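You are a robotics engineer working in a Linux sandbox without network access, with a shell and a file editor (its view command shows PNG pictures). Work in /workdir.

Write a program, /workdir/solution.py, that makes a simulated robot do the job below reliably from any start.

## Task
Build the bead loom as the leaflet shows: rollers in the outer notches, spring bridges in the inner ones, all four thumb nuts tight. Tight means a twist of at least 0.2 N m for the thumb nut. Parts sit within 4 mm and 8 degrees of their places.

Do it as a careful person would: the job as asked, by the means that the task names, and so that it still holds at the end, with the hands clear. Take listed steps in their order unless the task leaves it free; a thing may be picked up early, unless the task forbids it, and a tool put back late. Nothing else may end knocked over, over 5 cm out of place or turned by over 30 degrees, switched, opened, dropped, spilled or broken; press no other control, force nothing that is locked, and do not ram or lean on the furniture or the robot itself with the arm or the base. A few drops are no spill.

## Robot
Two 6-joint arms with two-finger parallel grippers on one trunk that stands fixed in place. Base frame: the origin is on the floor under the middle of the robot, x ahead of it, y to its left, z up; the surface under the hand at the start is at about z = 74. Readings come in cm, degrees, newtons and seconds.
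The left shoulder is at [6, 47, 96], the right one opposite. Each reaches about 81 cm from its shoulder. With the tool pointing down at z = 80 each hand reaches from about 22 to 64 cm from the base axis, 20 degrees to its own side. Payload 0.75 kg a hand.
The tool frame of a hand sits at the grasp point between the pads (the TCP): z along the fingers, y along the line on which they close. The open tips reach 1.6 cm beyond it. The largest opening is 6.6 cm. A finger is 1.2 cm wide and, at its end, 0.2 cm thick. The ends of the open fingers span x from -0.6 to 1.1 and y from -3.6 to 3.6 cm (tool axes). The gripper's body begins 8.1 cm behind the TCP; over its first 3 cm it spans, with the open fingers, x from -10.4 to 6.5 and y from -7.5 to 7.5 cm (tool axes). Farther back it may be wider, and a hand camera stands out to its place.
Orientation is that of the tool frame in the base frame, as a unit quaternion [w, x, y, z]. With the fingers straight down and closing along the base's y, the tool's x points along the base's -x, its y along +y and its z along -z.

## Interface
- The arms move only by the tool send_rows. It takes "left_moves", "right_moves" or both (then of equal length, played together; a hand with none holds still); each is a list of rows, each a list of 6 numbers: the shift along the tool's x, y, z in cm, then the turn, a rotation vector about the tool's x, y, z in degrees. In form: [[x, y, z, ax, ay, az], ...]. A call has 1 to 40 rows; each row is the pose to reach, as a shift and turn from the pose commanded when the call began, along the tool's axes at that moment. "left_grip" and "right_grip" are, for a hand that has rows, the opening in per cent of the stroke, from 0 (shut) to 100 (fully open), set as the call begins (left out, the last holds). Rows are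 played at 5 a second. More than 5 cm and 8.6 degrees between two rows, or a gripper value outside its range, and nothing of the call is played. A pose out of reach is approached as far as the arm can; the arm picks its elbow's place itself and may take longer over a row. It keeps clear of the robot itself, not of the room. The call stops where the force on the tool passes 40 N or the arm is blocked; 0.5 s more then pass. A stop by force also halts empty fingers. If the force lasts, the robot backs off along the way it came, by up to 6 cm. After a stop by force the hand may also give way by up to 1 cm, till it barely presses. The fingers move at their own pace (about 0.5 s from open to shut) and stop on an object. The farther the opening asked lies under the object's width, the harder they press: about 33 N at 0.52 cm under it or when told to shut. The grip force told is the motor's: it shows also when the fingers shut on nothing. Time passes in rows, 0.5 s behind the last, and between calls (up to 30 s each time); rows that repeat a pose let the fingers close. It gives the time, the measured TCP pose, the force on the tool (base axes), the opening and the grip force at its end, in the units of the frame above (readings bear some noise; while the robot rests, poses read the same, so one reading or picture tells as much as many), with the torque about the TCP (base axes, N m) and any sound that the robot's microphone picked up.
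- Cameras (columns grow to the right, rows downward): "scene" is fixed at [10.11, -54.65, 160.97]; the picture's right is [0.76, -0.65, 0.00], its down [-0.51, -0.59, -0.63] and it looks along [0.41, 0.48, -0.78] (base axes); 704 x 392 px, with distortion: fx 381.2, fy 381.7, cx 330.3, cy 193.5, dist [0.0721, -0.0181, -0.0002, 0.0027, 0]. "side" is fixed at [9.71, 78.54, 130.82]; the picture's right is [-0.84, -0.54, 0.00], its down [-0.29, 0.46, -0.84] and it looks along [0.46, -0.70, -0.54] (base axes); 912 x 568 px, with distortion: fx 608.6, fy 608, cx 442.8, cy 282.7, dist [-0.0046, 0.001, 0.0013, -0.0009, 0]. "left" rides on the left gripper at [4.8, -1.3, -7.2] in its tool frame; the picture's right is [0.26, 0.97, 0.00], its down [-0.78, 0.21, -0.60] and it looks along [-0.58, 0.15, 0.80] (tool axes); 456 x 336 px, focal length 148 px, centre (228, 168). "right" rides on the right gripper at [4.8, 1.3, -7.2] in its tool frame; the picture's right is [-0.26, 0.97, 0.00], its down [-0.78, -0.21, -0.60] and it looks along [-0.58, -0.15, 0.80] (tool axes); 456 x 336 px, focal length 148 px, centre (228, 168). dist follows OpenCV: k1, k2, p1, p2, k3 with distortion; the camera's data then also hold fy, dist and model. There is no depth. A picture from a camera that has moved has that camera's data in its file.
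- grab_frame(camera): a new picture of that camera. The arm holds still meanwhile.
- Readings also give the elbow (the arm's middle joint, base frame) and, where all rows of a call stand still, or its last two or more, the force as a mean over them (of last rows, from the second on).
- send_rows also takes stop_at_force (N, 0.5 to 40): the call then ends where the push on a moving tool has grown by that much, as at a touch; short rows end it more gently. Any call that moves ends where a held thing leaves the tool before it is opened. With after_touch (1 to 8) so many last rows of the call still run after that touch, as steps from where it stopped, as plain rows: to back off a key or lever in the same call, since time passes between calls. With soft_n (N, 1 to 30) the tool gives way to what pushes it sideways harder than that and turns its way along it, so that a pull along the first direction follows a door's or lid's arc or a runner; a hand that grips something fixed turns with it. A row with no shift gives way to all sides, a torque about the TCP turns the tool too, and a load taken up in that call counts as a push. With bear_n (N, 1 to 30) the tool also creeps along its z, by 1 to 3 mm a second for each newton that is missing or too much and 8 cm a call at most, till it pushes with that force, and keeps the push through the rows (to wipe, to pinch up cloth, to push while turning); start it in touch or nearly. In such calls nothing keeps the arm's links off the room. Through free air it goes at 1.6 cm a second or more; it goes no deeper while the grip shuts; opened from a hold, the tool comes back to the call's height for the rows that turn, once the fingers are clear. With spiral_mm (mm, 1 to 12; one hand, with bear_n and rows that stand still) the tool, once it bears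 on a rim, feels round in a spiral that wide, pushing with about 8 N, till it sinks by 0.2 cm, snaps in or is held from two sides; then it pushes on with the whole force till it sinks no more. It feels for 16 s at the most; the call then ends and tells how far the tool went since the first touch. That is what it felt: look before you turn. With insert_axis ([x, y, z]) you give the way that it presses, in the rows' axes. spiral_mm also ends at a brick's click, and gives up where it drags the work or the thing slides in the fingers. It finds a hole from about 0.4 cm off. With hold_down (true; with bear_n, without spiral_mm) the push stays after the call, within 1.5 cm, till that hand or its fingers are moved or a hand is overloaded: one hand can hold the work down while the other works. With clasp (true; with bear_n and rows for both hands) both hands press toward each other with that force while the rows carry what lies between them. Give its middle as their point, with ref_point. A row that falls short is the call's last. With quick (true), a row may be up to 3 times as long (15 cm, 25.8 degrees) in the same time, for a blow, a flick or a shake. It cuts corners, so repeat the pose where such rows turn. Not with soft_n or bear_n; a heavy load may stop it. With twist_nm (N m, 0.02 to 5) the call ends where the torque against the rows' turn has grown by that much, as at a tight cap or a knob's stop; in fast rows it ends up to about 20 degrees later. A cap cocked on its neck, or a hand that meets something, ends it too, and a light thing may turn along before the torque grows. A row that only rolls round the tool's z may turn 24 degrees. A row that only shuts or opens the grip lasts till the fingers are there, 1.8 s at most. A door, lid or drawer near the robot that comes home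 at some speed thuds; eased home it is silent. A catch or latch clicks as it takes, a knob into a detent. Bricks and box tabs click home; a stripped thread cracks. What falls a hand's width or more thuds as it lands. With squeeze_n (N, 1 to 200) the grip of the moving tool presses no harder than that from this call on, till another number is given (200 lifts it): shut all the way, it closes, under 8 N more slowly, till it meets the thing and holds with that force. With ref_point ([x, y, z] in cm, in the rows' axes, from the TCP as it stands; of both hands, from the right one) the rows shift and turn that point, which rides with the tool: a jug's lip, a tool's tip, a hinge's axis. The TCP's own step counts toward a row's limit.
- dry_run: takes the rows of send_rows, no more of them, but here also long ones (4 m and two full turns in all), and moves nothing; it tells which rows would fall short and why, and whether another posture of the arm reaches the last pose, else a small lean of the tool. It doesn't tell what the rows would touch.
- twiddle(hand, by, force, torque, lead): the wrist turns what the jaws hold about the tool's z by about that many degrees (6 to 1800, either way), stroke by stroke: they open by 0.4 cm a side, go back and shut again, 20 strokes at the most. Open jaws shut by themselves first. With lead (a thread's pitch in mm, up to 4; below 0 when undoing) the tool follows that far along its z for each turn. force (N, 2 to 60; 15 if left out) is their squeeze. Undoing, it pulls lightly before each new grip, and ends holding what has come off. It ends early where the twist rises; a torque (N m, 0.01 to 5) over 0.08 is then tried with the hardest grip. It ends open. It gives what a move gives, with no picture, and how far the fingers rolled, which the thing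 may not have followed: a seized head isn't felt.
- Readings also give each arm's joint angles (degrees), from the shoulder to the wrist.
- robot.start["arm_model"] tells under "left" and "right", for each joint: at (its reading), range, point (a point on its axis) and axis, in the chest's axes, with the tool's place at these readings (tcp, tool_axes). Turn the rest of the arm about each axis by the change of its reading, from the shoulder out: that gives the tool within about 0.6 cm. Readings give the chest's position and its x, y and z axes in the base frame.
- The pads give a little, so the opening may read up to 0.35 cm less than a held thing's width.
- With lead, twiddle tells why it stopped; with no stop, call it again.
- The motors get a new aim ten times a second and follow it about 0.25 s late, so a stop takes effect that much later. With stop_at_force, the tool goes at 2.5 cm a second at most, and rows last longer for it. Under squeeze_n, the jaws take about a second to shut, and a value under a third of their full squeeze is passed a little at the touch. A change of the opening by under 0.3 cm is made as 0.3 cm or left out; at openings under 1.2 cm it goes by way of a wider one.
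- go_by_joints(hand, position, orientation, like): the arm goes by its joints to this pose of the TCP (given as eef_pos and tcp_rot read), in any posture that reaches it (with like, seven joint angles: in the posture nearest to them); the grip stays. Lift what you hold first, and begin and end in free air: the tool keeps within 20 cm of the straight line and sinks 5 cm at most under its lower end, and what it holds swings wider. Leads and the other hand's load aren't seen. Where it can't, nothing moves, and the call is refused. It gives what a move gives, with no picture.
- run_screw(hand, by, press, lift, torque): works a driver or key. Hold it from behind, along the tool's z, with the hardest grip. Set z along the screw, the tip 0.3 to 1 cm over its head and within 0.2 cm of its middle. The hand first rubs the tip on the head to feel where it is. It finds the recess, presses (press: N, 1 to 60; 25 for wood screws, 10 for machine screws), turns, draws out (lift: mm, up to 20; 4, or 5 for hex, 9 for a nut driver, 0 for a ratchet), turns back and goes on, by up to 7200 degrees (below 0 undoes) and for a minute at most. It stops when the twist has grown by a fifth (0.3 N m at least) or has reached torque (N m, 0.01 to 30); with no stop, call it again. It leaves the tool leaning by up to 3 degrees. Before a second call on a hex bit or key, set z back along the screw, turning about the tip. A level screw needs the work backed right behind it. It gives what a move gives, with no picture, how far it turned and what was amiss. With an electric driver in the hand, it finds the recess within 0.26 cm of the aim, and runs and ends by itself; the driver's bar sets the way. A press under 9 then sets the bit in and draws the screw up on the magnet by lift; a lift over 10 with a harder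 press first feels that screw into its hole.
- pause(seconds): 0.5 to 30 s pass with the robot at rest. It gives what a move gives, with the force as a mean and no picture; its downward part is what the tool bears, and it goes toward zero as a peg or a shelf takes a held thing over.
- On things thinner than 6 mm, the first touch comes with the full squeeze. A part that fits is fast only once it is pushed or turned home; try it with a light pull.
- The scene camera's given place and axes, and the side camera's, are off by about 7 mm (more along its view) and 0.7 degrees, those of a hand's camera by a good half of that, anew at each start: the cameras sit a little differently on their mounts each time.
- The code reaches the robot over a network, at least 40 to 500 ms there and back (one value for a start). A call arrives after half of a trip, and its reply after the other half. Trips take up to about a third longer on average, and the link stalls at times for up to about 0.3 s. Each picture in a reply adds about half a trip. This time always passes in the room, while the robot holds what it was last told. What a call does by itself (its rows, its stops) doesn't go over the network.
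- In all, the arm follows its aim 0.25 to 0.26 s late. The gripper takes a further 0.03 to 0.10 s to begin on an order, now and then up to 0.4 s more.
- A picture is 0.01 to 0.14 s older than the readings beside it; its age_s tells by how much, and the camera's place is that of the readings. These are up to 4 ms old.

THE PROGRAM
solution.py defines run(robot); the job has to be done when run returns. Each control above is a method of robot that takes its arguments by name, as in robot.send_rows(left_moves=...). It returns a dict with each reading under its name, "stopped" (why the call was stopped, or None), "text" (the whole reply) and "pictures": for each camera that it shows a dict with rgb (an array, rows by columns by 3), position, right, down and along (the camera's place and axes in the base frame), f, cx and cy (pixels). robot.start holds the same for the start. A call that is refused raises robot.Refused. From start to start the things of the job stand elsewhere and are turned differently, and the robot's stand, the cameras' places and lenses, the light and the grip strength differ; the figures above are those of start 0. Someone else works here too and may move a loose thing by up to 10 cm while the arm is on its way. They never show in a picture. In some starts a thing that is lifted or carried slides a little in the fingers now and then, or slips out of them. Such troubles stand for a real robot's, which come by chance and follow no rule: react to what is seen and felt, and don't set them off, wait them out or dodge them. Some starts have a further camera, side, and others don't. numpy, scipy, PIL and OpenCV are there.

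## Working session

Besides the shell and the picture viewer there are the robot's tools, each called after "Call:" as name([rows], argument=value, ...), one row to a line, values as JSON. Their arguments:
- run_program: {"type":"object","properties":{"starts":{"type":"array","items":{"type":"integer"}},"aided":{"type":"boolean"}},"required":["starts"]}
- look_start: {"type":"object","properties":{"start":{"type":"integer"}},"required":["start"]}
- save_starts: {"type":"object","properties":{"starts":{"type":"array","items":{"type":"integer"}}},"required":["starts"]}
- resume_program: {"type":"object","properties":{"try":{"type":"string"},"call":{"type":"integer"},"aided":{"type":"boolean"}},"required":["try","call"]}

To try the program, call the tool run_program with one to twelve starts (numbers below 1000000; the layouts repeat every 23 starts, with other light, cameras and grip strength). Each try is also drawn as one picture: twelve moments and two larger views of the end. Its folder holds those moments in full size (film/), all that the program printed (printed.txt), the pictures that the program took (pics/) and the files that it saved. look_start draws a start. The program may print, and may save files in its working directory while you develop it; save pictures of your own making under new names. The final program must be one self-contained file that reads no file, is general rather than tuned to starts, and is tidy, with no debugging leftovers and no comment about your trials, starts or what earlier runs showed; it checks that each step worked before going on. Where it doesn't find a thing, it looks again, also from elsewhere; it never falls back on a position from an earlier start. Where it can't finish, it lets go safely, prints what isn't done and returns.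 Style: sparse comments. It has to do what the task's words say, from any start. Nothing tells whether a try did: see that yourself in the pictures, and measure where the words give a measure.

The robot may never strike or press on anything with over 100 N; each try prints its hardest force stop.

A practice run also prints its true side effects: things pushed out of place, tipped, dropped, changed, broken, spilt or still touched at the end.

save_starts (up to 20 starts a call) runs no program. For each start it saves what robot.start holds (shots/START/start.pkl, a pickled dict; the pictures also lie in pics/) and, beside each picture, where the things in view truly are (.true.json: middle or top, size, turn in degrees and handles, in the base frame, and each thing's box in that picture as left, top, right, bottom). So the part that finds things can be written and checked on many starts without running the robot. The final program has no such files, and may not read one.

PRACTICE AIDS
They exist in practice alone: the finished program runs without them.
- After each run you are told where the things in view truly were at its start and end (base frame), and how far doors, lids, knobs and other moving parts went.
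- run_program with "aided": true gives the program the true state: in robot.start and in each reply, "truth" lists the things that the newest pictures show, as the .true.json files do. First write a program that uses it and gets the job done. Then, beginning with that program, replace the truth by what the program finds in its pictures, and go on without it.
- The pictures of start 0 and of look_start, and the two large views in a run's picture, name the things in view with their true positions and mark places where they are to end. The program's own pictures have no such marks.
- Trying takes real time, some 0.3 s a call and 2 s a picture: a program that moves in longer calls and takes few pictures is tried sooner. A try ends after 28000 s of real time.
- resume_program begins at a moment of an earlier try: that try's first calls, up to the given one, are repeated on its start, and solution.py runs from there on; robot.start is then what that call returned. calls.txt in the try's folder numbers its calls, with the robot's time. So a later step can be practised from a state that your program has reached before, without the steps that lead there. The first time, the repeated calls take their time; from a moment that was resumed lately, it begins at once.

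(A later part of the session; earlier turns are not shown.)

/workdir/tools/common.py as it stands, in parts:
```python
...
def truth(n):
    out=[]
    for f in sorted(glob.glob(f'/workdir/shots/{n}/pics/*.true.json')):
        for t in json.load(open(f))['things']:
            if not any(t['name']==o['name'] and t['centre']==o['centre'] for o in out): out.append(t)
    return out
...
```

```bash
cd /workdir; cat src/g_plan.py
```

```text
# ---------------------------------------------------------------- grasps

HANDOVER, LEAST_DEPTH = 70, 0.7


@functools.lru_cache(64)
def hand_points(opening):
    """Points on the fingers and the gripper's body, each with the room that it needs."""
    rings = np.vstack([finger(opening, s, (0, 0.4, 0.8, 1.3, 1.9, 2.6, 3.3, 4.1, 5.0)) for s in SIGNS]).reshape(-1, 4, 3)
    fingers = np.vstack([(1 - t) * rings + t * np.roll(rings, 1, 1) for t in (0, 1 / 3, 2 / 3)]).reshape(-1, 3)
    knuckles = grid(np.linspace(-2.5, 3, 5), [s * (opening / 2 + y) for s in SIGNS for y in (0.7, 2.4)], [-4.5, -6.3])
    body = [grid(np.linspace(-3, 3, 5), np.linspace(-7.5, 7.5, 11), [-8.1]), grid([-3, 3], [-7.5, 7.5], [-11]),
            grid(np.linspace(-10.4, -4, 5), np.linspace(-3, 3, 5), [-8.1]), grid([-10.4], [-3, 3], [-12]),
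            grid([4.5, 6.5], np.linspace(-3, 3, 5), [-7.0]), grid([-4, 0, 4], [-4, 0, 4], [-15, -20, -24])]
    P = np.vstack([fingers] + [b.reshape(-1, 3) for b in [knuckles] + body])
    return P, np.clip(0.1 + 0.07 * (TIP[2] - P[:, 2]), 0, 0.7)


def hand_gap(A, a_opening, B, b_opening):
    """The spare room between two hands."""
    (P, p_need), (Q, q_need) = hand_points(a_opening), hand_points(b_opening)
    return (cdist(apply(A, P), apply(B, Q)) - 3 * (p_need[:, None] + q_need)).min()


class Grasp:
    """The tool's pose on a part before and after the fingers have squared it up, and how awkward that is."""

    def __init__(self, T, hold, width, opening, cost):
        self.T, self.hold, self.width, self.opening, self.cost = T, hold, width, min(opening, OPEN), cost


def pinches(kind):
    """Closing axis, width, play of the open jaws, the fingertips' places, and cost of each way to pinch a part."""
    if kind == 'cheek':
        yield Y, 1.8, 1.6, [(0, 0, 3.0)], 0
        yield Y, 1.8, 1.4, [(x, 0, z) for x in (-1.8, 1.8) for z in (2.2, 3.2)] + [(0, 0, 3.9), (0, 0, 1.6)], 6
        yield Z, SEAT_Z, 1.3, [(x, y, SEAT_Z / 2) for x in (-0.6, 0.6) for y in (-0.3, 0.3)], 5
    elif kind == 'roller':
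        yield Y, 2.2, 1.2, [(0, 0, -0.25)], 0
        yield Y, 2.2, 1.0, [(x, 0, -0.25) for x in (-2, -1, 1, 2)], 6
    elif kind == 'bridge':
        yield Y, 1.2, 1.4, [(0, 0, 1.2)], 0
        yield Y, 1.2, 1.0, [(x, 0, 1.3) for x in (-2, -1, 1, 2)], 6
        yield Z, 2.9, 1.2, [(x, y, 1.45) for x in (-2.2, 2.2) for y in (-0.3, 0.3)], 5
    elif kind == 'bar':
        yield Y, 1.8, 1.3, [(0, 0, 0.25), (0, 0, 0.85)], 0
        yield Y, 1.8, 0.9, [(x, 0, z) for x in (-1.2, 0, 1.2) for z in (0.4, 0.7)], 6
        yield X, 5.8, 0.8, [(0, y, 0.55) for y in (-0.3, 0.3)], 10
    else:
        for yaw in range(0, 180, 15):
            yield heading(yaw), 2.54, 1.2, [(0, 0, 0.55)], 0
            yield heading(yaw), 2.54, 0.9, [(0, 0, 0.9)], 6


@functools.cache
def grasps(kind):
    out, tip = [], TIP if kind != 'nut' else np.array([0.1, 0, TIP[2]])
    skews = [(s, pose(R=rot(X * s)) @ pose(-tip)) for s in ((0, -12, 12, -24, 24) if kind != 'nut' else (0, -12, 12))]
    for axis, width, play, points, cost in pinches(kind):
        for pitch, sign in itertools.product(range(0, 360, 10), SIGNS):
            A = frame(sign * axis, rot(axis * pitch) @ (Y if axis[2] else Z))
            for point in points:
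                depth = 10 - SHAPES[kind].hit(point - axis * (width / 2 - 0.12) - 10 * A[:, 2], A.T[2:])[0]
                short = max(LEAST_DEPTH - depth, 0)
                if short < 0.35:
                    T = pose(point + short * A[:, 2], A)
                    out += [Grasp(T @ S, T @ pose(-tip), width, width + play + 0.04 * abs(skew),
                                  cost + abs(skew) + 10 * short) for skew, S in skews if abs(skew) < 20 or width < 2.5]
    return out


def symmetries(kind):
    """The turns after which a part looks the same."""
    turns = [rot(Z * t) for t in range(0, 360, 15 if kind == 'nut' else 180)]
    if kind == 'bar':
        turns += [R @ UPSIDE_DOWN for R in turns]
    return [pose(SHAPES[kind].middle - R @ SHAPES[kind].middle, R) for R in turns]


def tilt(T):
    return np.degrees(np.arccos(np.clip(-T[..., 2, 2], -1, 1)))


def spare_room(scene, T, opening, part, part_pose):
    """The room that the hand has to spare at this pose and on its way down to it."""
    P, need = hand_points(opening)
    P = apply(T, P)
    P, need = np.vstack([P, P + 1.5 * Z, P + 4 * Z]), np.tile(need, 3)
    own = part.shape.distance(apply(inv(part_pose), P)) + 0.15
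    return (np.minimum(scene.room(P, part), own) - need).min()


def crowding(scene, T, opening, part, part_pose):
    spare = spare_room(scene, T, opening, part, part_pose)
    return np.inf if spare < -0.25 else 100 * max(0.1 - spare, 0) + 6 * max(0.6 - spare, 0)


class Place:
    """Where a part may be put: a seat, a spot from which it can be taken anew, or the other hand's grasp."""

    def __init__(self, T, cost=0, seat=None, grasp=None):
        self.T, self.cost, self.seat, self.grasp = T, cost, seat, grasp

    def costs(self, arm, holds):
        """What it costs an arm to put a part here in each of these holds."""
        costs = awkwardness(arm, self.T @ holds, 55, 0.3)
        if self.seat:
            over = awkwardness(arm, shifted(self.T, (self.seat.hurdles[0][0] + 0.8) * Z) @ holds, 50, 0.3)
            costs = np.maximum(costs, over) + 0.06 * np.maximum(tilt(self.T @ holds) - 15, 0) ** 2
        return self.cost + costs


def awkwardness(arm, T, most_tilt, most_bank):
    """The costs of tool poses; inf where the tool, or the line on which it closes, is too far out of level."""
    costs, ok = np.full(len(T), np.inf), (tilt(T) <= most_tilt) & (np.abs(T[:, 2, 1]) < most_bank)
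    if ok.any():
        costs[ok] = arm.strain(T[ok]) + 0.2 * tilt(T[ok]) + 0.004 * tilt(T[ok]) ** 2
    return costs


def putting(arm, places, holds):
    return np.array([p.costs(arm, holds) for p in places]).reshape(len(places), len(holds))


def onward(arm, kind, poses, places):
    """Roughly what it would cost an arm to take a part from each of these poses to one of the places."""
    holds = np.array([g.hold for g in grasps(kind) if g.cost < 6])
    ends = putting(arm, places, holds).min(0, initial=np.inf)
    holds, ends = holds[ends < np.inf], ends[ends < np.inf]
    return np.array([(awkwardness(arm, T @ holds, 55, 0.1) + ends).min(initial=np.inf) for T in poses])


def takings(arm, part, failures):
    """The grasps in which an arm can take a part, their costs, and the tool's poses on the part."""
    if part.on is arm:
        return [arm.grasp], np.zeros(1), inv(part.T)[None]
    options = grasps(part.kind)
    A = part.T @ np.array([g.T for g in options])
    costs = awkwardness(arm, A, 64, 0.65) + [g.cost for g in options]
    for T in failures:
        costs += 15 * (np.abs(A - T).max((1, 2)) < 0.6)
    keep = np.flatnonzero(costs < np.inf)
    return [options[i] for i in keep], costs[keep], np.array([options[i].hold for i in keep]).reshape(-1, 4, 4)


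def best_plan(scene, arm, part, places, failures):
    """The cheapest grasp that both takes a part and puts it in one of these places: cost, grasp, place."""
    options, first, holds = takings(arm, part, failures)
    costs = first + putting(arm, places, holds)
    best, at_source, budget = (np.inf, None, None), {}, 600
    for k in np.argsort(costs, axis=None):
        i, j = divmod(k, len(options))
        place, g, cost = places[i], options[j], costs[i, j]
        if cost >= best[0] or budget < 0:
            break
        if g not in at_source:
            at_source[g] = 0 if part.on is arm else crowding(scene, part.T @ g.T, g.opening, part, part.T)
            budget -= 0.25
        if cost + at_source[g] < best[0]:
            cost += at_source[g] + crowding(scene, place.T @ holds[j], g.width + 0.7, part, place.T)
            best, budget = min(best, (cost, g, place), key=lambda o: o[0]), budget - 1
    return best


def best_meeting(giver, hold, opening, taker, kind):
    """The cost and the place in the air at which the other hand takes a held part by its sides, from its top."""
    best = (np.inf, None)
    for g in grasps(kind):
        if abs(g.T[2, 1]) > 0.01 or g.T[2, 2] > -0.8 or g.cost > 6 or g.T[:3, 2] @ hold[:3, 2] > 0.501:
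            continue
        spare = hand_gap(hold, opening, g.T, g.opening)
        cost = 0.3 * tilt(g.T) + 25 * max(0.5 - spare, 0)
        if spare > -1.5 and cost < best[0]:
            axes = frame(hold[:3, 2] - g.T[:3, 2], hold[:3, 2] + g.T[:3, 2])
            turns = [rot(v) @ frame(-giver.side * Y, -Z) @ axes.T for v in itertools.product((-15, 0, 15), (0, -20, -40), [0])]
            H = np.array([pose([x, y, TABLE + 17], R) for R in turns for x in (36, 42) for y in (-6, 0, 6)])
            costs = cost + giver.strain(H @ hold) + taker.strain(H @ g.T) + taker.strain(H @ g.T @ pose(-6 * Z))
            if costs.min() < best[0]:
                best = (costs.min(), Place(H[costs.argmin()], grasp=g))
    return best


def best_handover(scene, giver, taker, part, failures, best):
    """Improves on the best plan so far, if it can, by passing a part that isn't upright to the other hand."""
    options, first, holds = takings(giver, part, failures)
    first, budget = np.where(tilt(holds) > 55, first, np.inf), 30
    for j in np.argsort(first)[:400]:
        g = options[j]
        cost = HANDOVER + first[j] + (0 if part.on is giver else crowding(scene, part.T @ g.T, g.opening, part, part.T))
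        if cost < best[0] and budget:
            more, place = best_meeting(giver, holds[j], g.opening, taker, part.kind)
            best, budget = min(best, (cost + more, g, place), key=lambda o: o[0]), budget - 1
    return best


def taking_cost(scene, arms, part, T):
    """Roughly how hard it would be to take a part if it lay in this pose."""
    best = 300
    for arm in arms:
        options, costs, _ = takings(arm, Body(part.kind, T), [])
        for rank, j in enumerate(np.argsort(costs)):
            if rank % (1 + rank // 5) == 0 and costs[j] < best - 3:
                spare = spare_room(scene, T @ options[j].T, options[j].opening, part, T)
                best = min(best, costs[j] + np.interp(spare, [-5, -0.3, 0.1, 0.6], [200, 70, 3, 0]))
    return best + 3 * max(min(arm.stretch(apply(T, part.shape.middle)) for arm in arms) - 60, 0)


def slides(scene, part):
    """How a part slides when a fingertip pushes squarely on its side: the point, the way, the motion step by step."""
    P, centre = apply(part.T, part.shape.edges[::3, :3]), part.centre()
    _, size, yaw = cv2.minAreaRect(P[:, :2].astype(np.float32))
    level, gyration = P[:, 2].min() + 0.55, np.dot(size, size) / 14
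    P[:, 2] = np.maximum(P[:, 2], level - 0.15)
    room = np.minimum(scene.room(P, part), 0.2) - 0.25
    for side, share in itertools.product(range(4), (-0.3, -0.12, 0, 0.12, 0.3)):
        way, aside = heading(yaw + 90 * side), share * size[1 - side % 2]
        start = np.r_[centre[:2], level] + aside * np.cross(way, Z) - 10 * way
        run = part.shape.hit(apply(inv(part.T), start), (way @ part.T[:3, :3])[None])[0]
        twist = np.r_[way, np.degrees(aside / gyration) * Z] / (1 + aside ** 2 / gyration)
        motions = [np.eye(4)]
        while run < np.inf and len(motions) < 16 and (scene.room(apply(motions[-1], P), part) > room).all():
            motions.append(screw(motions[-1], 0.5 * twist, centre))
            if len(motions) % 5 == 1 and apply(motions[-1], centre)[0] > min(scene.front + 8, centre[0]):
                yield start + run * way, way, motions[:]


def best_shove(scene, arms, part):
    """The cheapest push with shut fingers after which a part can be taken: cost, arm, tool poses, part's pose."""
    ways = [(np.mean([taking_cost(scene, arms, part, M @ part.T) for M in motions[-3::2]]) + 0.5 * len(motions),
             point, way, motions) for point, way, motions in slides(scene, part)]
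    best, (P, need) = (np.inf, None, None, None), hand_points(0)
    leans = [downward(swing) @ rot(Y * -lean) @ rot(Z * roll)
             for swing in range(-60, 61, 20) for lean in (10, 25, 38, 50, 60) for roll in range(-90, 91, 45)]
    for (gain, point, way, motions), arm in itertools.product(sorted(ways, key=lambda w: w[0]), arms):
        starts = np.array([pose(point - R @ TIP, R) for R in rot(Z * bearing(point - arm.shoulder)) @ leans])
        for T, cost in zip(starts, gain + awkwardness(arm, starts, 64, 1)):
            if cost >= best[0] or (scene.room(apply(T, P), part) < need - 0.5).any():
                continue
            back = next((b for b in np.arange(0, 2, 0.25)
                         if part.shape.distance(apply(inv(part.T) @ shifted(T, -b * way), P)).min() > 0), 9)
            tips = [point - (back + 0.8) * way] + [apply(M, point - back * way) for M in motions]
            poses = np.array([shifted(T, tip - point) for tip in tips])
            cost = gain + awkwardness(arm, poses, 64, 1).max() + 6 * back * (part.centre()[2] - point[2] + 0.5)
            if back < 2 and cost < best[0] and all((scene.room(apply(A, P), part) > need - 0.2).all() for A in poses):
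                cost += crowding(scene, poses[0], 0, part, part.T)
                best = min(best, (cost, arm, poses, motions[-1] @ part.T), key=lambda o: o[0])
    return best
```

```bash
cd /workdir; cat src/f_scene.py
```

```text
# ---------------------------------------------------------------- what stands on the table

COUNTS = {'cheek': 4, 'roller': 2, 'bridge': 2, 'bar': 4, 'nut': 4}
# the ways that a part can rest, as turns from its upright pose
UPRIGHT, ON_SIDE, ON_END, UPSIDE_DOWN = np.eye(3), rot(X * 90), rot(Y * 90), rot(X * 180)
RESTS = {'cheek': [UPRIGHT, ON_SIDE, ON_END, UPSIDE_DOWN], 'roller': [UPRIGHT], 'bridge': [UPRIGHT, ON_SIDE],
         'bar': [UPRIGHT, ON_SIDE], 'nut': [UPRIGHT, ON_END, UPSIDE_DOWN]}
# the rests in which a part may be set down on its way to a seat, the most useful first
STAGES = {'cheek': [UPRIGHT, ON_END, ON_SIDE], 'roller': [UPRIGHT], 'bridge': [UPRIGHT], 'bar': [UPRIGHT],
          'nut': [UPRIGHT, ON_END]}
CELL, LOW_THINGS = 0.5, 8
AREA = np.arange(14, 92, CELL), np.arange(-76, 76, CELL)


def pooled(views, fields, P):
    """Mean over the views of each one's (for, against) at the points P, with the near views counting most."""
    total, flat = 0, P.reshape(len(P), -1, 3)
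    for v, field in zip(views, fields):
        u, depth = v.project(flat)
        weight = v.inside(u, depth) * (15 / np.maximum(np.linalg.norm(flat - v.camera()[:3, 3], axis=-1), 15)) ** 2
        total = total + weight * np.array([sample(f, u) for f in field])
    return (total[0] / (total.sum(0) + 0.02)).reshape(P.shape[:-1]), total.sum(0).reshape(P.shape[:-1])


def nearest_views(views, point, count):
    """The views that show this point best."""
    def worth(v):
        u, depth = v.project(point + grid(*[[-1.5, 1.5]] * 3).reshape(1, -1, 3))
        return (v.inside(u, depth) * sample(v.clear, u)).mean() / np.linalg.norm(point - v.camera()[:3, 3])
    worths = np.array([worth(v) for v in views])
    return [views[i] for i in np.argsort(-worths)[:count] if worths[i] > 0.3 * worths.max()]


class Scene:
    """The base, the mats, the parts, and a map of everything else."""

    def __init__(self, views, before=None):
        self.views, self.parts = list(views), []
        self.base, = self.find_plates('base', 1, PLATE)
        if before:
            same_way = self.base.T[:3, 0] @ before.base.T[:3, 0] > 0
            before.base.T = self.base.T @ pose(R=rot(Z * (0 if same_way else 180)))
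            self.base, self.parts = before.base, [b for b in before.parts if b.on]
        self.mats = self.find_plates('mat', 2, MAT)
        self.calibrate([24, 20, 16, 12, 9, 7, 5, 4, 3])
        self.find_parts(self.views)
        self.calibrate([3, 2, 2])
        self.map_clutter()

    def bodies(self):
        return [self.base] + self.mats + self.parts

    def chocks(self):
        """The rails for a roller on the outer side of each mat."""
        middle = sum(m.T[1, 3] for m in self.mats) / 2
        return [Body('chocks', m.T @ pose([-3.9, 7.5 * np.sign(m.T[1, 3] - middle), MAT])) for m in self.mats]

    def loose(self):
        return [b for b in self.parts if b.on is None]

    def seated(self):
        return [b for b in self.parts if b.on is self.base]

    def lacks(self, kind):
        return sum(b.kind == kind for b in self.parts) < COUNTS[kind]

    def find_plates(self, kind, count, height):
        G = grid(*AREA, [TABLE + height])[:, :, 0]
        share, _ = pooled(self.views, [(v.share(kind), v.share('table')) for v in self.views], G)
        gain, found = (share - 0.4).astype(np.float32), []
        window = grid(*[np.arange(-17, 17.1, CELL)] * 2, [0.5]).reshape(-1, 3)
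        yaws = np.arange(-90, 90, 5)
        stamps = [(SHAPES[kind].distance(window @ rot(Z * yaw)) < 0).reshape(69, 69).astype(np.float32) for yaw in yaws]
        for _ in range(count):
            scores = np.array([cv2.filter2D(gain, -1, stamp) for stamp in stamps])
            k, i, j = np.unravel_index(scores.argmax(), scores.shape)
            found.append(Body(kind, pose([*G[i, j, :2], TABLE], rot(Z * yaws[k]))))
            gain[np.linalg.norm(G - G[i, j], axis=-1) < 18] = -1
        return found

    def floor(self, P):
        """Height of the table, mat or base under these points."""
        z = np.full(len(P), TABLE)
        for body, top in [(m, MAT) for m in self.mats] + [(self.base, PLATE)]:
            z[(np.abs(apply(inv(body.T), P)[:, :2]) < body.shape.high[:2]).all(1)] = TABLE + top
        return z

    def resting(self, kind, R, point):
        """The pose in which a part with these axes lies over this point."""
        shape = SHAPES[kind]
        P = (shape.edges[::3, :3] - shape.middle) @ R.T + [*point[:2], 0]
        return pose([*point[:2], (self.floor(P) - P[:, 2]).max()] - R @ shape.middle, R)

    def prior(self, body, across=1.0, turn=15.0):
        """What is known of a pose without a picture: it lies level, unless it is perched or leans on an edge."""
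        if body.kind not in COUNTS:
            level = pose([*body.T[:2, 3], TABLE], frame(body.T[:3, 1], Z))
            return level, [across, across, 0.02, 0.05, 0.05, turn], np.eye(3)
        R = body.T[:3, :3]
        up = R[2] * [0, 1, 1] if body.kind == 'roller' else max(np.r_[np.eye(3), -np.eye(3)], key=R[2].dot)
        if body.kind == 'nut' and not up[2]:
            up = R[2] * [1, 1, 0]
        lean = np.cross(R @ unit(up), Z)
        level = self.resting(body.kind, rot(unit(lean) * angle(R @ up, Z)) @ R, body.centre())
        if body.T[2, 3] > level[2, 3] + 1.8:
            return body.T, [0.3, 0.3, 0.2, 4, 4, 6], np.eye(3)
        rim = apply(level, (body.shape.corners - body.shape.middle) * 1.25 + body.shape.middle)
        if np.ptp(self.floor(rim)) > 0:
            return body.T, [across, across, 0.3, 10, 10, turn], np.eye(3)
        return level, [across, across, 0.08, 2, 2, turn], np.eye(3)

    def calibrate(self, reaches):
        for reach in reaches:
            priors = {b: self.prior(b, 3.0) for b in [self.base] + self.mats + self.loose()}
            adjust(self.views, list(priors) + self.seated(), priors, [reach], play=max(1.0, reach / 6), calibrate=True)

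    def judge(self, body, views, votes):
        """The area (cm2) by which the views bear a part out, that as a share of its own, and its edges' share."""
        gain = area = weights = 0
        for v, (pro, contra) in zip(views, votes):
            m = v.mask(body) > 0
            depth = max(v.project(apply(body.pose(v), body.shape.middle))[1], 4)
            weight = np.linalg.norm(body.centre() - v.camera()[:3, 3]) ** -2
            gain += (pro[m].sum() - contra[m].sum()) * (depth / v.f) ** 2 * weight
            area += (pro[m].sum() + contra[m].sum()) * (depth / v.f) ** 2 * weight
            weights += weight
        found, length = np.sum([v.support(body, self.bodies()) for v in views], 0)
        return gain / weights, gain / (area + 0.1 * weights), found / (length + 1)

    def locate(self, kind, point, views, guess=None):
        """The pose in which a part near this point fits the views best, with its judgement."""
        shape, step = SHAPES[kind], 0.3
        views = nearest_views(views, point, 5)
        votes = [v.votes(kind, self.parts) for v in views]
        if not views:
            return None, (0, 0, 0)
        slide = int((0.5 * shape.radius + 0.6) / step)
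        span = np.arange(-slide - shape.radius // step - 2, slide + shape.radius // step + 3) * step
        G = grid(point[0] + span, point[1] + span, TABLE + np.arange(0, 10, step))
        share, seen = pooled(views, votes, G)
        gain = (share - 0.5) * np.minimum(seen * 20, 1)
        slides = grid(*[np.arange(-slide, slide + 1)] * 2, [0]).reshape(-1, 3)
        tries = []
        for rest in RESTS[kind] + [rot(X * 35)] * (kind == 'nut'):
            turns = []
            for yaw in range(0, 360, 15) if kind != 'nut' else range(0, 360 if abs(rest[2, 2]) < 0.9 else 1, 30):
                R = rot(Z * yaw) @ rest
                cells = np.round((apply(self.resting(kind, R, point), shape.filling) - G[0, 0, 0]) / step).astype(int)
                scores = gain[tuple((cells + slides[:, None]).T)].mean(0)
                turns.append((scores.max(), self.resting(kind, R, point + step * slides[scores.argmax()])))
            turns.sort(key=lambda t: -t[0])
            other = [t for t in turns if 70 < gap(t[1], turns[0][1])[1] and t[0] > turns[0][0] - 0.1]
            tries += turns[:1] + other[:1] * (rest is not UPRIGHT)
        results = []
        tries += [] if guess is None else [(max(t[0] for t in tries), guess)]
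        for score, T in tries:
            if score > max(t[0] for t in tries) - 0.3:
                body = Body(kind, T)
                for reach in (7, 5, 3, 2):
                    adjust(views, [body], {body: self.prior(body)}, [reach], self.bodies(), play=0)
                results.append((body, self.judge(body, views, votes)))
        most = max(r[1][0] for r in results)
        return max(results, key=lambda r: r[1][0] / max(most, 0.1) + 0.5 * r[1][1] + r[1][2]
                   + 0.1 * (r[0].T[2, 2] > 0.6))

    def find_parts(self, views):
        """Adds the missing parts that these views show."""
        for kind in COUNTS:
            G = grid(*AREA, [TABLE + MAT / 2 + SHAPES[kind].middle[2] + (kind == 'roller')])[:, :, 0]
            untried, failures = np.ones(G.shape[:2]), 0
            while self.lacks(kind) and failures < 3:
                share, _ = pooled(views, [v.votes(kind, self.parts) for v in views], G)
                share = ndimage.gaussian_filter(share, 1.0 if kind == 'nut' else 1.8) * untried
                peak = G[np.unravel_index(share.argmax(), share.shape)]
                if share.max() < 0.15:
                    break
                body, (_, fill, edges) = self.locate(kind, peak, views)
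                untried[np.linalg.norm(G - peak, axis=-1) < 1.5] = 0
                if fill > 0.35 and edges > 0.25:
                    self.parts.append(body)
                else:
                    failures += 1

    def find_leaflet(self):
        """Fits the leaflet, beginning with the line along which it meets the table."""
        G = grid(*AREA, [TABLE + 0.5])[:, :, 0]
        paper = pooled(self.views, [(v.share('leaflet'), v.share('table', 'mat')) for v in self.views], G)[0] > 0.7
        foot = G[paper & (np.cumsum(paper, 0) == 1)]
        if len(foot) < 20:
            raise Trouble('the leaflet is not in sight')
        a, b = (np.median(half, 0) for half in np.array_split(foot[foot[:, 1].argsort()], 2))
        leaflet = Body('leaflet', pose((a + b) / 2, frame(b - a, Z) @ rot(Y * 28)))
        for reach in (30, 24, 18, 12, 8, 6, 5):
            adjust(self.views, [leaflet], {leaflet: (leaflet.T, [3, 3, 0.3, 0.5, 5, 5], np.eye(3))}, [reach], play=0)
        return leaflet

    def map_clutter(self):
        """Distances from the low things around, by carving away all that the views see through."""
        G = grid(AREA[0][::2], AREA[1][::2], TABLE + np.arange(0.5, LOW_THINGS))
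        solids = [v.share('other', 'leaflet') for v in self.views]
        share, seen = pooled(self.views, [(s * v.clear, (1 - s) * v.clear) for s, v in zip(solids, self.views)], G)
        bare = (share[:, :, 0] < 0.5) & (seen[:, :, 0] > 0.02)
        middle = np.abs(G[0, :, 0, 1] - self.base.T[1, 3]) < 35
        self.front = G[np.argmax(bare[:, middle].mean(1) > 0.7), 0, 0, 0]
        solid = np.cumprod(share * (seen + 0.02) >= 0.8 * seen, axis=2) > 0
        solid[G[:, 0, 0, 0] < self.front + 4] = False
        solid = np.pad(ndimage.binary_opening(solid, np.ones((2, 2, 1))), [(0, 0), (0, 0), (0, 8)])
        self.field = ndimage.distance_transform_edt(~solid) - ndimage.distance_transform_edt(solid) + solid - 0.5
        self.corner, self.leaflet = G[0, 0, 0].copy(), self.find_leaflet()

    def clutter(self, P):
        low = ndimage.map_coordinates(self.field, (P - self.corner).T, order=1, mode='nearest')
        return np.minimum(low, self.leaflet.shape.distance(apply(inv(self.leaflet.T), P)) - 0.7)

    def room(self, P, skip=None):
        """How far each of these points is from everything but the part that is skipped."""
        d = np.minimum(P[:, 2] - TABLE, self.clutter(P))
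        for body in self.bodies() + self.chocks():
            if skip not in (body, body.on or body) and not isinstance(body.on, Chain):
                Q = apply(inv(body.pose()), P)
                near = np.maximum(body.shape.low - Q, Q - body.shape.high).max(1) < np.minimum(d, 5)
                if near.any():
                    d[near] = np.minimum(d[near], body.shape.distance(Q[near]))
        return d

    def in_sight(self, body, view):
        """The share of a part's picture that is its own kind, or None where the view doesn't tell."""
        u, depth = view.project(apply(body.pose(view), body.shape.filling))
        pro, contra = (sample(f, u[None])[0] * view.inside(u, depth) for f in view.votes(body.kind))
        return pro.sum() / (pro + contra).sum() if (pro + contra).mean() > 0.5 and depth.max() < 35 else None

    def update(self, view):
        """Fits a new view, and with it the things that it shows. Tells whether the base is where it is believed."""
        seen = {b: self.in_sight(b, view) for b in self.loose()}
        self.parts = [b for b in self.parts if seen.get(b) is None or seen[b] > 0.2]
        tool, poses = view.tool, {b: b.T for b in self.bodies()}
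        for search in (False, True):
            if search:
                adjust([view], [self.base], {self.base: self.prior(self.base, 3)}, [24, 18, 13, 10], self.bodies(), play=0)
            priors = {b: self.prior(b, 0.2, 3) for b in self.loose() if seen[b] is not None}
            priors[self.base] = self.prior(self.base, 0.5, 3)
            priors.update({m: self.prior(m, 0.1, 0.3) for m in self.mats})
            adjust([view], list(priors) + self.seated(), priors, [8, 5, 3, 2, 2], self.bodies())
            found, length = view.support(self.base, self.bodies())
            if found > 0.4 * length - 15:
                return True
            view.tool = tool
            for body, T in poses.items():
                body.T = T
        return False

    def free_spots(self, radius, skip):
        """Level spots on the table, the mats or the base's middle with this much room around them."""
        G = grid(np.arange(self.front + 6, 62, 1.5), np.arange(-46, 46, 1.5), [0.0]).reshape(-1, 3)
        G[:, 2] = self.floor(G)
        ring = np.array([heading(a) * r for a in range(0, 360, 30) for r in (0.5, 1)])
        P = (G[:, None] + radius * ring).reshape(-1, 3)
        level = (self.floor(P) == P[:, 2]).reshape(len(G), -1).all(1)
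        for chocks in self.chocks():
            level &= np.linalg.norm(G - chocks.centre(), axis=1) > radius + 4
        G = G[level]
        P = (G[:, None] + (radius + 1.2) * ring + 1.2 * Z).reshape(-1, 3)
        return G[(self.room(P, skip).reshape(len(G), -1) > 1.0).all(1) & (self.room(G + 1.2 * Z, skip) > 1.0)]
```

```bash
cd /workdir; cat exp/dev.py; cat src/d_net.py; cat tools/common.py | head -60
```

```text
# ======== development logging
import pickle, sys, time, traceback
np.set_printoptions(precision=2,suppress=True,linewidth=250)
LOG=[];DEV={'n':0,'truth':[],'tr':[],'tw':[]};OUT=open('dev.txt','w')
NAMES={'loom base':'base','loom cheek':'cheek','warp roller':'roller','spring bridge':'bridge','clamp bar':'bar','thumb nut':'nut'}
CAP=2900
class Cap(Exception): pass
def say(*a): print('[%d %.0fs]'%(DEV['n'],DEV['job'].link.state['clock']),*a,file=OUT,flush=True)
def snap(job,view):
    if job.scene is None: return None
    return [(b.kind,b.pose(view).copy(),'held' if isinstance(b.on,Chain) else 'seat' if b.on else '') for b in job.scene.bodies()]
def true_seat(job,part):
    T=DEV['truth'];b=[t for t in T if t['name']=='loom base'];c=[t for t in T if NAMES.get(t['name'])==part.kind]
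    if not b or not c: return None
    B=pose([*b[0]['centre'][:2],TABLE],rot(Z*b[0]['yaw']));B=B@pose(R=rot(Z*(180*(B[:3,0]@job.scene.base.T[:3,0]<0))));want=apply(inv(job.scene.base.T),part.centre())
    t=min(c,key=lambda t:np.linalg.norm(apply(inv(B),t['centre'])-want));return apply(inv(B),t['centre'])-want,(t['yaw']-b[0]['yaw']+45)%90-45,t['tilt']
def _wrap(cls,name):
    def deco(f):
        old=getattr(cls,name);setattr(cls,name,lambda s,*a,**k:f(old,s,*a,**k))
    return deco
@_wrap(Link,'call')
def _(old,s,control,**k):
    if s.state['clock']>CAP: raise Cap
    r=old(s,control,**k);DEV['n']+=1;DEV['last']=r
    if control=='grab_frame': DEV['truth']=r.get('truth') or []
    extra=' / '.join(l for l in r['text'].split('\n') if not l.startswith(('left','right','chest','clock')))
    if control!='grab_frame' and (r['stopped'] or control!='send_rows' or 'bear_n' in k or 'sound' in extra): say('  >',control,{a:b for a,b in k.items() if 'moves' not in a and 'axis' not in a},'|',extra)
    return r
@_wrap(Worker,'__init__')
def _(old,s,robot): DEV['job']=s;old(s,robot)
@_wrap(Worker,'picture')
def _(old,s,arm):
    v=old(s,arm);r=DEV['last'];p=dict(r['pictures'][arm.name]);data=cv2.imencode('.png',p['rgb'])[1].tobytes();fn='pics%d.bin'%(len(LOG)//110)
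    with open(fn,'ab') as f: p['rgb']=(fn,f.tell(),len(data));f.write(data)
    v.entry=dict(n=DEV['n'],cam=arm.name,pic=p,truth=pickle.dumps(r.get('truth')),state={k:x for k,x in s.link.state.items() if k not in('pictures','truth','text')});LOG.append(v.entry);return v
def keep(job,v): v.entry.update(tool=v.tool.copy(),mount=v.arm.mount,slack=v.arm.slack.copy(),bodies=snap(job,v))
@_wrap(Worker,'survey')
def _(old,s,*a):
    old(s,*a)
    for v in s.scene.views:
        if 'tool' not in v.entry: keep(s,v);v.entry['survey']=1
    say('survey',len(s.scene.parts),'base',s.base_state(),'stretch %.1f'%s.base_stretch(s.base_state()),'front',s.scene.front,[t['centre'][:2]+[t['yaw']] for t in DEV['truth'] if 'base' in t['name']],*[a.slack[:6].round(1) for a in s.arms])
@_wrap(Worker,'look')
def _(old,s,arm,*a,**k):
    v=old(s,arm,*a,**k);keep(s,v);DEV['view']=v;return v
@_wrap(Scene,'update')
def _(old,s,v):
    T=s.base.T;ok=old(s,v);f,l=v.support(s.base,s.bodies())
    if not ok or gap(T,s.base.T)[0]>.5 or f<.5*l-10: say('   base',ok,np.round(gap(T,s.base.T),2),'support',round(f),round(l))
    if not ok: keep(DEV['job'],v)
    return ok
@_wrap(Worker,'inspect')
def _(old,s,arm,part,*a):
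    T=part.T;DEV.pop('view',0)
    try: return old(s,arm,part,*a)
    finally:
        if 'view' in DEV: keep(s,DEV['view']);say('inspect',part.kind,part.centre(),'up',part.T[2,:3],'moved',np.round(gap(T,part.T),2),'fix',arm.fix)
_refit=refit_held
def refit_held(part,view,trust):
    T=part.T;_refit(part,view,trust);f=view.support(part,[]);a,b=view.fill(part,[])
    if part.T is not T or f[0]<.5*f[1]: say('  held',offset(T,part.T,part.shape.middle),'support',np.round(f,0),'fill %.2f'%(a/(b+1e-6)),'open',view.opening)
@_wrap(Worker,'take')
def _(old,s,arm,part,g):
    say('take',arm.name,part.kind,'tilt %.0f'%tilt(part.T@g.T),'cost',g.cost,'w',g.width,'q',arm.joints(part.T@g.T).round());old(s,arm,part,g)
@_wrap(Worker,'set_down')
def _(old,s,arm,T): say('set_down',T[:3,3],T[2,:3],'tilt %.0f'%tilt(T@inv(arm.held.T)));old(s,arm,T)
@_wrap(Job,'misfit')
def _(old,s,part,local):
    e=old(s,part,local);arm=part.on
    if isinstance(arm,Chain) and DEV.get('mf')!=DEV['n']: DEV['mf']=DEV['n'];say('    misfit',e,'F',arm.read('wrist_force'))
    return e
@_wrap(Job,'check_seat')
def _(old,s,seat,v,*a):
    part=seat.part;t=true_seat(s,part);old(s,seat,v,*a)
    if a and part in s.scene.parts: say('ADOPTED',seat.kind,seat.T[:2,3],t)
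    if not a and (len(v)==2 or not seat.part): say('SEATED' if seat.part else 'UNSEATED',seat.kind,seat.T[:2,3],'truth',t)
@_wrap(Job,'seen_pose')
def _(old,s,part,views):
    T,sh=old(s,part,views);o=offset(part.T,T,part.shape.middle)
    if len(views)==2 or .05<sh<.5 or o[2]>.25 and sh>.1: say('   seen',part.kind,o,'%.2f'%sh,np.round(views[0].support(part,s.scene.bodies())) if views else '')
    return T,sh
@_wrap(Job,'free_hands')
def _(old,s):
    e=sys.exc_info()[1]
    if e: say('TROUBLE',e if isinstance(e,Trouble) else traceback.format_exc());DEV['tr'].append(str(e)[:40])
    old(s)
@_wrap(Arm,'twist')
def _(old,s): t=old(s);DEV['tw'].append(round(float(t),2));return t
@_wrap(Job,'tighten')
def _(old,s,seat):
    DEV['tw']=[];b=s.base_state()
    try: old(s,seat)
    finally: say('NUT',seat.T[:2,3],seat.tight,DEV['tw'],'base moved',s.base_state()-b,'truth',true_seat(s,seat.part))
@_wrap(Worker,'hand_over')
def _(old,s,arm,place):
    o=s.other(arm);say('HANDOVER',place.T[:3,3],'q',arm.joints(place.T@inv(arm.held.T)).round(),o.joints(place.T@place.grasp.T).round(),'gap %.1f'%hand_gap(inv(arm.held.T),arm.grasp.opening,place.grasp.T,place.grasp.opening));old(s,arm,place)
@_wrap(Worker,'close_on')
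def _(old,s,arm,part,g):
    try: old(s,arm,part,g)
    finally:
        if abs(arm.read('opening')-g.width+.1)>.12: say('  closed at',arm.read('opening'),'for',g.width)
@_wrap(Worker,'shove')
def _(old,s,arm,part):
    def mv(a,*t,**k): Worker.move(s,a,*t,**k);say('    push err',a.error(t[-1]),'F',a.read('wrist_force'))
    T=part.T;s.move=mv
    try: r=old(s,arm,part)
    finally: del s.move
    say('SHOVE',r,part.kind,offset(T,part.T,part.shape.middle));return r
CHECK={}
def checkpoint(J):
    S=J.scene;B=S.bodies()
    CHECK[DEV['n']]=dict(bodies=[(b.kind,b.T,b.on is S.base) for b in B],seats=[(B.index(s.part) if s.part in B else None,s.tight) for s in J.seats],front=S.front,corner=S.corner,leaflet=S.leaflet.T,
        field=zlib.compress(np.clip(S.field*4,-120,120).round().astype(np.int8).tobytes()),shape=S.field.shape,arms=[{k:getattr(a,k) for k in('slack','mount','sag','fix','command','lead','lost')} for a in J.arms])
    CHECK[DEV['n']]=pickle.dumps((CHECK[DEV['n']],{k:v for k,v in J.link.state.items() if k in('arm_model','chest position')}));say('checkpoint')
for _n in('fit_part','tighten','move_base'):
    if hasattr(Job,_n):
        @_wrap(Job,_n)
        def _(old,s,*a):
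            if not any(x.held for x in s.arms): checkpoint(s)
            return old(s,*a)
def restore(J):
    c,_=pickle.loads(base64.b85decode(RESUME[1]));DEV['n']=RESUME[0];S=J.scene=Scene.__new__(Scene);B=[Body(k,T) for k,T,_ in c['bodies']];S.base,S.mats,S.parts,S.views=B[0],B[1:3],B[3:],[]
    for b,(_,_,on) in zip(B,c['bodies']): b.on=S.base if on else None
    for s,(i,t) in zip(J.seats,c['seats']): s.part,s.tight=i and B[i],t
    S.leaflet=Body('leaflet',c['leaflet']);S.front,S.corner,S.field=c['front'],c['corner'],np.frombuffer(zlib.decompress(c['field']),np.int8).reshape(c['shape'])/4
    for a,d in zip(J.arms,c['arms']): vars(a).update(d)
@_wrap(Job,'__init__')
def _(old,s,robot):
    if 'RESUME' in globals():
        for k,v in pickle.loads(base64.b85decode(RESUME[1]))[1].items(): robot.start.setdefault(k,v)
    old(s,robot)
    if 'RESUME' in globals():
        restore(s);s.review=lambda:vars(s).pop('review')
_run=run
def run(robot):
    try: _run(robot)
    except Cap: print('CAP')
    except Exception: traceback.print_exc(file=OUT);print(traceback.format_exc()[-300:])


# ---------------------------------------------------------------- telling what each pixel shows

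CLASSES = ['other', 'table', 'mat', 'leaflet', 'base', 'cheek', 'roller', 'bridge', 'bar', 'nut', 'finger']
CLASS = {name: i for i, name in enumerate(CLASSES)}
# kernel size, channels in, channels out
LAYERS = [(3, 12, 24), (3, 24, 24), (1, 96, 32), (3, 32, 32), (1, 128, 40), (3, 40, 40), (1, 160, 40),
          (3, 40, 40), (3, 40, 40), (3, 40, 40), (1, 40, 40), (3, 40, 40), (1, 40, 32), (3, 32, 32),
          (1, 32, 24), (3, 24, 24), (1, 24, 4 * len(CLASSES))]


class Segmenter:
    """A small U-net that gives each class's probability at each pixel of a hand camera's picture."""

    def __init__(self, packed):
        data, self.layers = zlib.decompress(base64.b85decode(''.join(packed.split()))), []
        for k, m, n in LAYERS:
            scale, bias = np.frombuffer(data, np.float16, 2 * n).astype(np.float32).reshape(2, n)
            self.layers.append((np.frombuffer(data, np.int8, k * k * m * n, 4 * n).reshape(k, k, m, n) * scale, bias))
            data = data[4 * n + k * k * m * n:]

    def __call__(self, rgb):
        layers = iter(self.layers)

        def convolve(x, stride=1):
            kernel, bias = next(layers)
            k, (h, w, _) = len(kernel), x.shape
            x = np.pad(x, [(k // 2 * stride,) * 2] * 2 + [(0, 0)])
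            return sum(x[i * stride:, j * stride:][:h, :w] @ kernel[i, j] for i in range(k) for j in range(k)) + bias

        def layer(x, stride=1):
            return np.maximum(convolve(x, stride), 0)

        def fold(x):
            h, w, c = x.shape
            return x.reshape(h // 2, 2, w // 2, 2, c).swapaxes(1, 2).reshape(h // 2, w // 2, 4 * c)

        rows, columns, _ = rgb.shape
        x = np.log(np.pad(rgb, [(0, -rows % 16), (0, -columns % 16), (0, 0)], 'edge') + np.float32(12))
        grey = x.mean(2, keepdims=True)
        x, skips = 1.5 * (grey - 4.6) + 4 * (x - grey), []
        for _ in range(3):
            x = layer(fold(x))
            x = x + layer(x)
            skips.append(x)
        x = layer(fold(x))
        for stride in (1, 2, 4):
            x = x + layer(x, stride)
        for skip in skips[::-1]:
            x = skip + cv2.resize(convolve(x), skip.shape[1::-1], interpolation=cv2.INTER_LINEAR)
            x = x + layer(x)
        h, w, _ = x.shape
        x = convolve(x).reshape(h, w, 2, 2, -1).transpose(4, 0, 2, 1, 3).reshape(-1, 2 * h, 2 * w)[:, :rows, :columns]
        x = np.exp(x - x.max(0))
        return x / x.sum(0)
import pickle, json, numpy as np, cv2, glob, os
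def start(n): return pickle.load(open(f'/workdir/shots/{n}/start.pkl','rb'))
def truth(n):
    out=[]
    for f in sorted(glob.glob(f'/workdir/shots/{n}/pics/*.true.json')):
        for t in json.load(open(f))['things']:
            if not any(t['name']==o['name'] and t['centre']==o['centre'] for o in out): out.append(t)
    return out
def save(name,rgb,s=1,interp=cv2.INTER_CUBIC):
    if s!=1: rgb=cv2.resize(rgb,None,fx=s,fy=s,interpolation=interp)
    cv2.imwrite(f'/workdir/view/{name}.png',rgb[...,::-1] if rgb.ndim==3 else rgb)
def proj(p,P):
    P=np.atleast_2d(np.asarray(P,float))-np.asarray(p['position'])
    x,y,z=P@p['right'],P@p['down'],P@p['along']
    x,y=x/z,y/z
    if 'dist' in p:
        k1,k2,p1,p2,k3=p['dist'];r=x*x+y*y;g=1+k1*r+k2*r*r+k3*r**3
        x,y=x*g+2*p1*x*y+p2*(r+2*x*x),y*g+p1*(r+2*y*y)+2*p2*x*y
    return np.stack([p['f']*x+p['cx'],p.get('fy',p['f'])*y+p['cy']],-1)
```

```bash
cd /workdir/tools; python3 - <<'E'
from common import *
P=[];M=[]
for n in range(32):
    T=truth(n)
    mats=[t for t in T if 'mat' in t['name'] or 'tray' in t['name']]
    ps=[t for t in T if t['name'] in('loom cheek','warp roller','spring bridge','clamp bar','thumb nut')]
    c=np.array([t['centre'] for t in ps])
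    if n==0: print(set(t['name'] for t in T))
    print(n,'x',c[:,0].min(),c[:,0].max(),'y',c[:,1].min(),c[:,1].max(),[t['centre'][:2] for t in T if 'base' in t['name']])
E
```

```text
{'thumb nut', 'loom cheek', 'warp roller', 'loom base', 'spring bridge', 'clamp bar'}
0 x 40.6 77.5 y -42.4 45.1 [[48.8, -2.4]]
1 x 28.7 57.0 y -33.4 60.1 [[48.4, 4.8]]
2 x 34.2 74.0 y -49.0 38.5 [[51.1, -0.2]]
3 x 30.3 69.1 y -46.4 30.9 [[42.5, -9.6]]
4 x 30.8 69.4 y -38.0 35.0 [[44.6, -0.2]]
5 x 35.7 70.1 y -38.3 36.1 [[43.5, -2.1]]
6 x 31.1 69.2 y -45.5 37.6 [[47.1, -5.9]]
7 x 40.4 76.1 y -49.3 23.8 [[53.7, -6.9]]
8 x 40.8 71.8 y -33.1 41.0 [[47.9, 7.5]]
9 x 33.5 67.9 y -38.0 35.4 [[39.7, -2.1]]
10 x 30.4 59.4 y -34.3 41.8 [[42.8, 5.6]]
11 x 28.8 74.2 y -32.0 50.8 [[53.2, 10.1]]
12 x 35.6 73.1 y -39.2 37.4 [[40.7, -1.3]]
13 x 35.8 65.0 y -57.2 30.0 [[43.0, -4.4]]
14 x 35.0 77.1 y -29.4 50.3 [[45.1, 7.6]]
15 x 35.7 66.5 y -38.0 43.6 [[44.4, -4.1]]
16 x 31.2 71.0 y -38.8 36.0 [[42.9, -1.5]]
17 x 40.8 70.4 y -39.9 35.0 [[51.4, -4.6]]
18 x 39.6 72.5 y -34.1 41.6 [[48.3, 4.4]]
19 x 42.5 72.1 y -38.5 35.7 [[50.4, -0.3]]
20 x 30.8 63.2 y -34.5 52.7 [[42.6, 0.3]]
21 x 32.4 61.6 y -43.0 32.2 [[43.8, -5.9]]
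22 x 29.7 66.6 y -52.2 30.6 [[43.9, -4.2]]
23 x 40.6 77.5 y -42.4 45.1 [[48.8, -2.4]]
24 x 28.7 57.0 y -33.4 60.1 [[48.4, 4.8]]
25 x 34.2 74.0 y -49.0 38.5 [[51.1, -0.2]]
26 x 30.3 69.1 y -46.4 30.9 [[42.5, -9.6]]
27 x 30.8 69.4 y -38.0 35.0 [[44.6, -0.2]]
28 x 35.7 70.1 y -38.3 36.1 [[43.5, -2.1]]
29 x 31.1 69.2 y -45.5 37.6 [[47.1, -5.9]]
30 x 40.4 76.1 y -49.3 23.8 [[53.7, -6.9]]
31 x 40.8 71.8 y -33.1 41.0 [[47.9, 7.5]]
```

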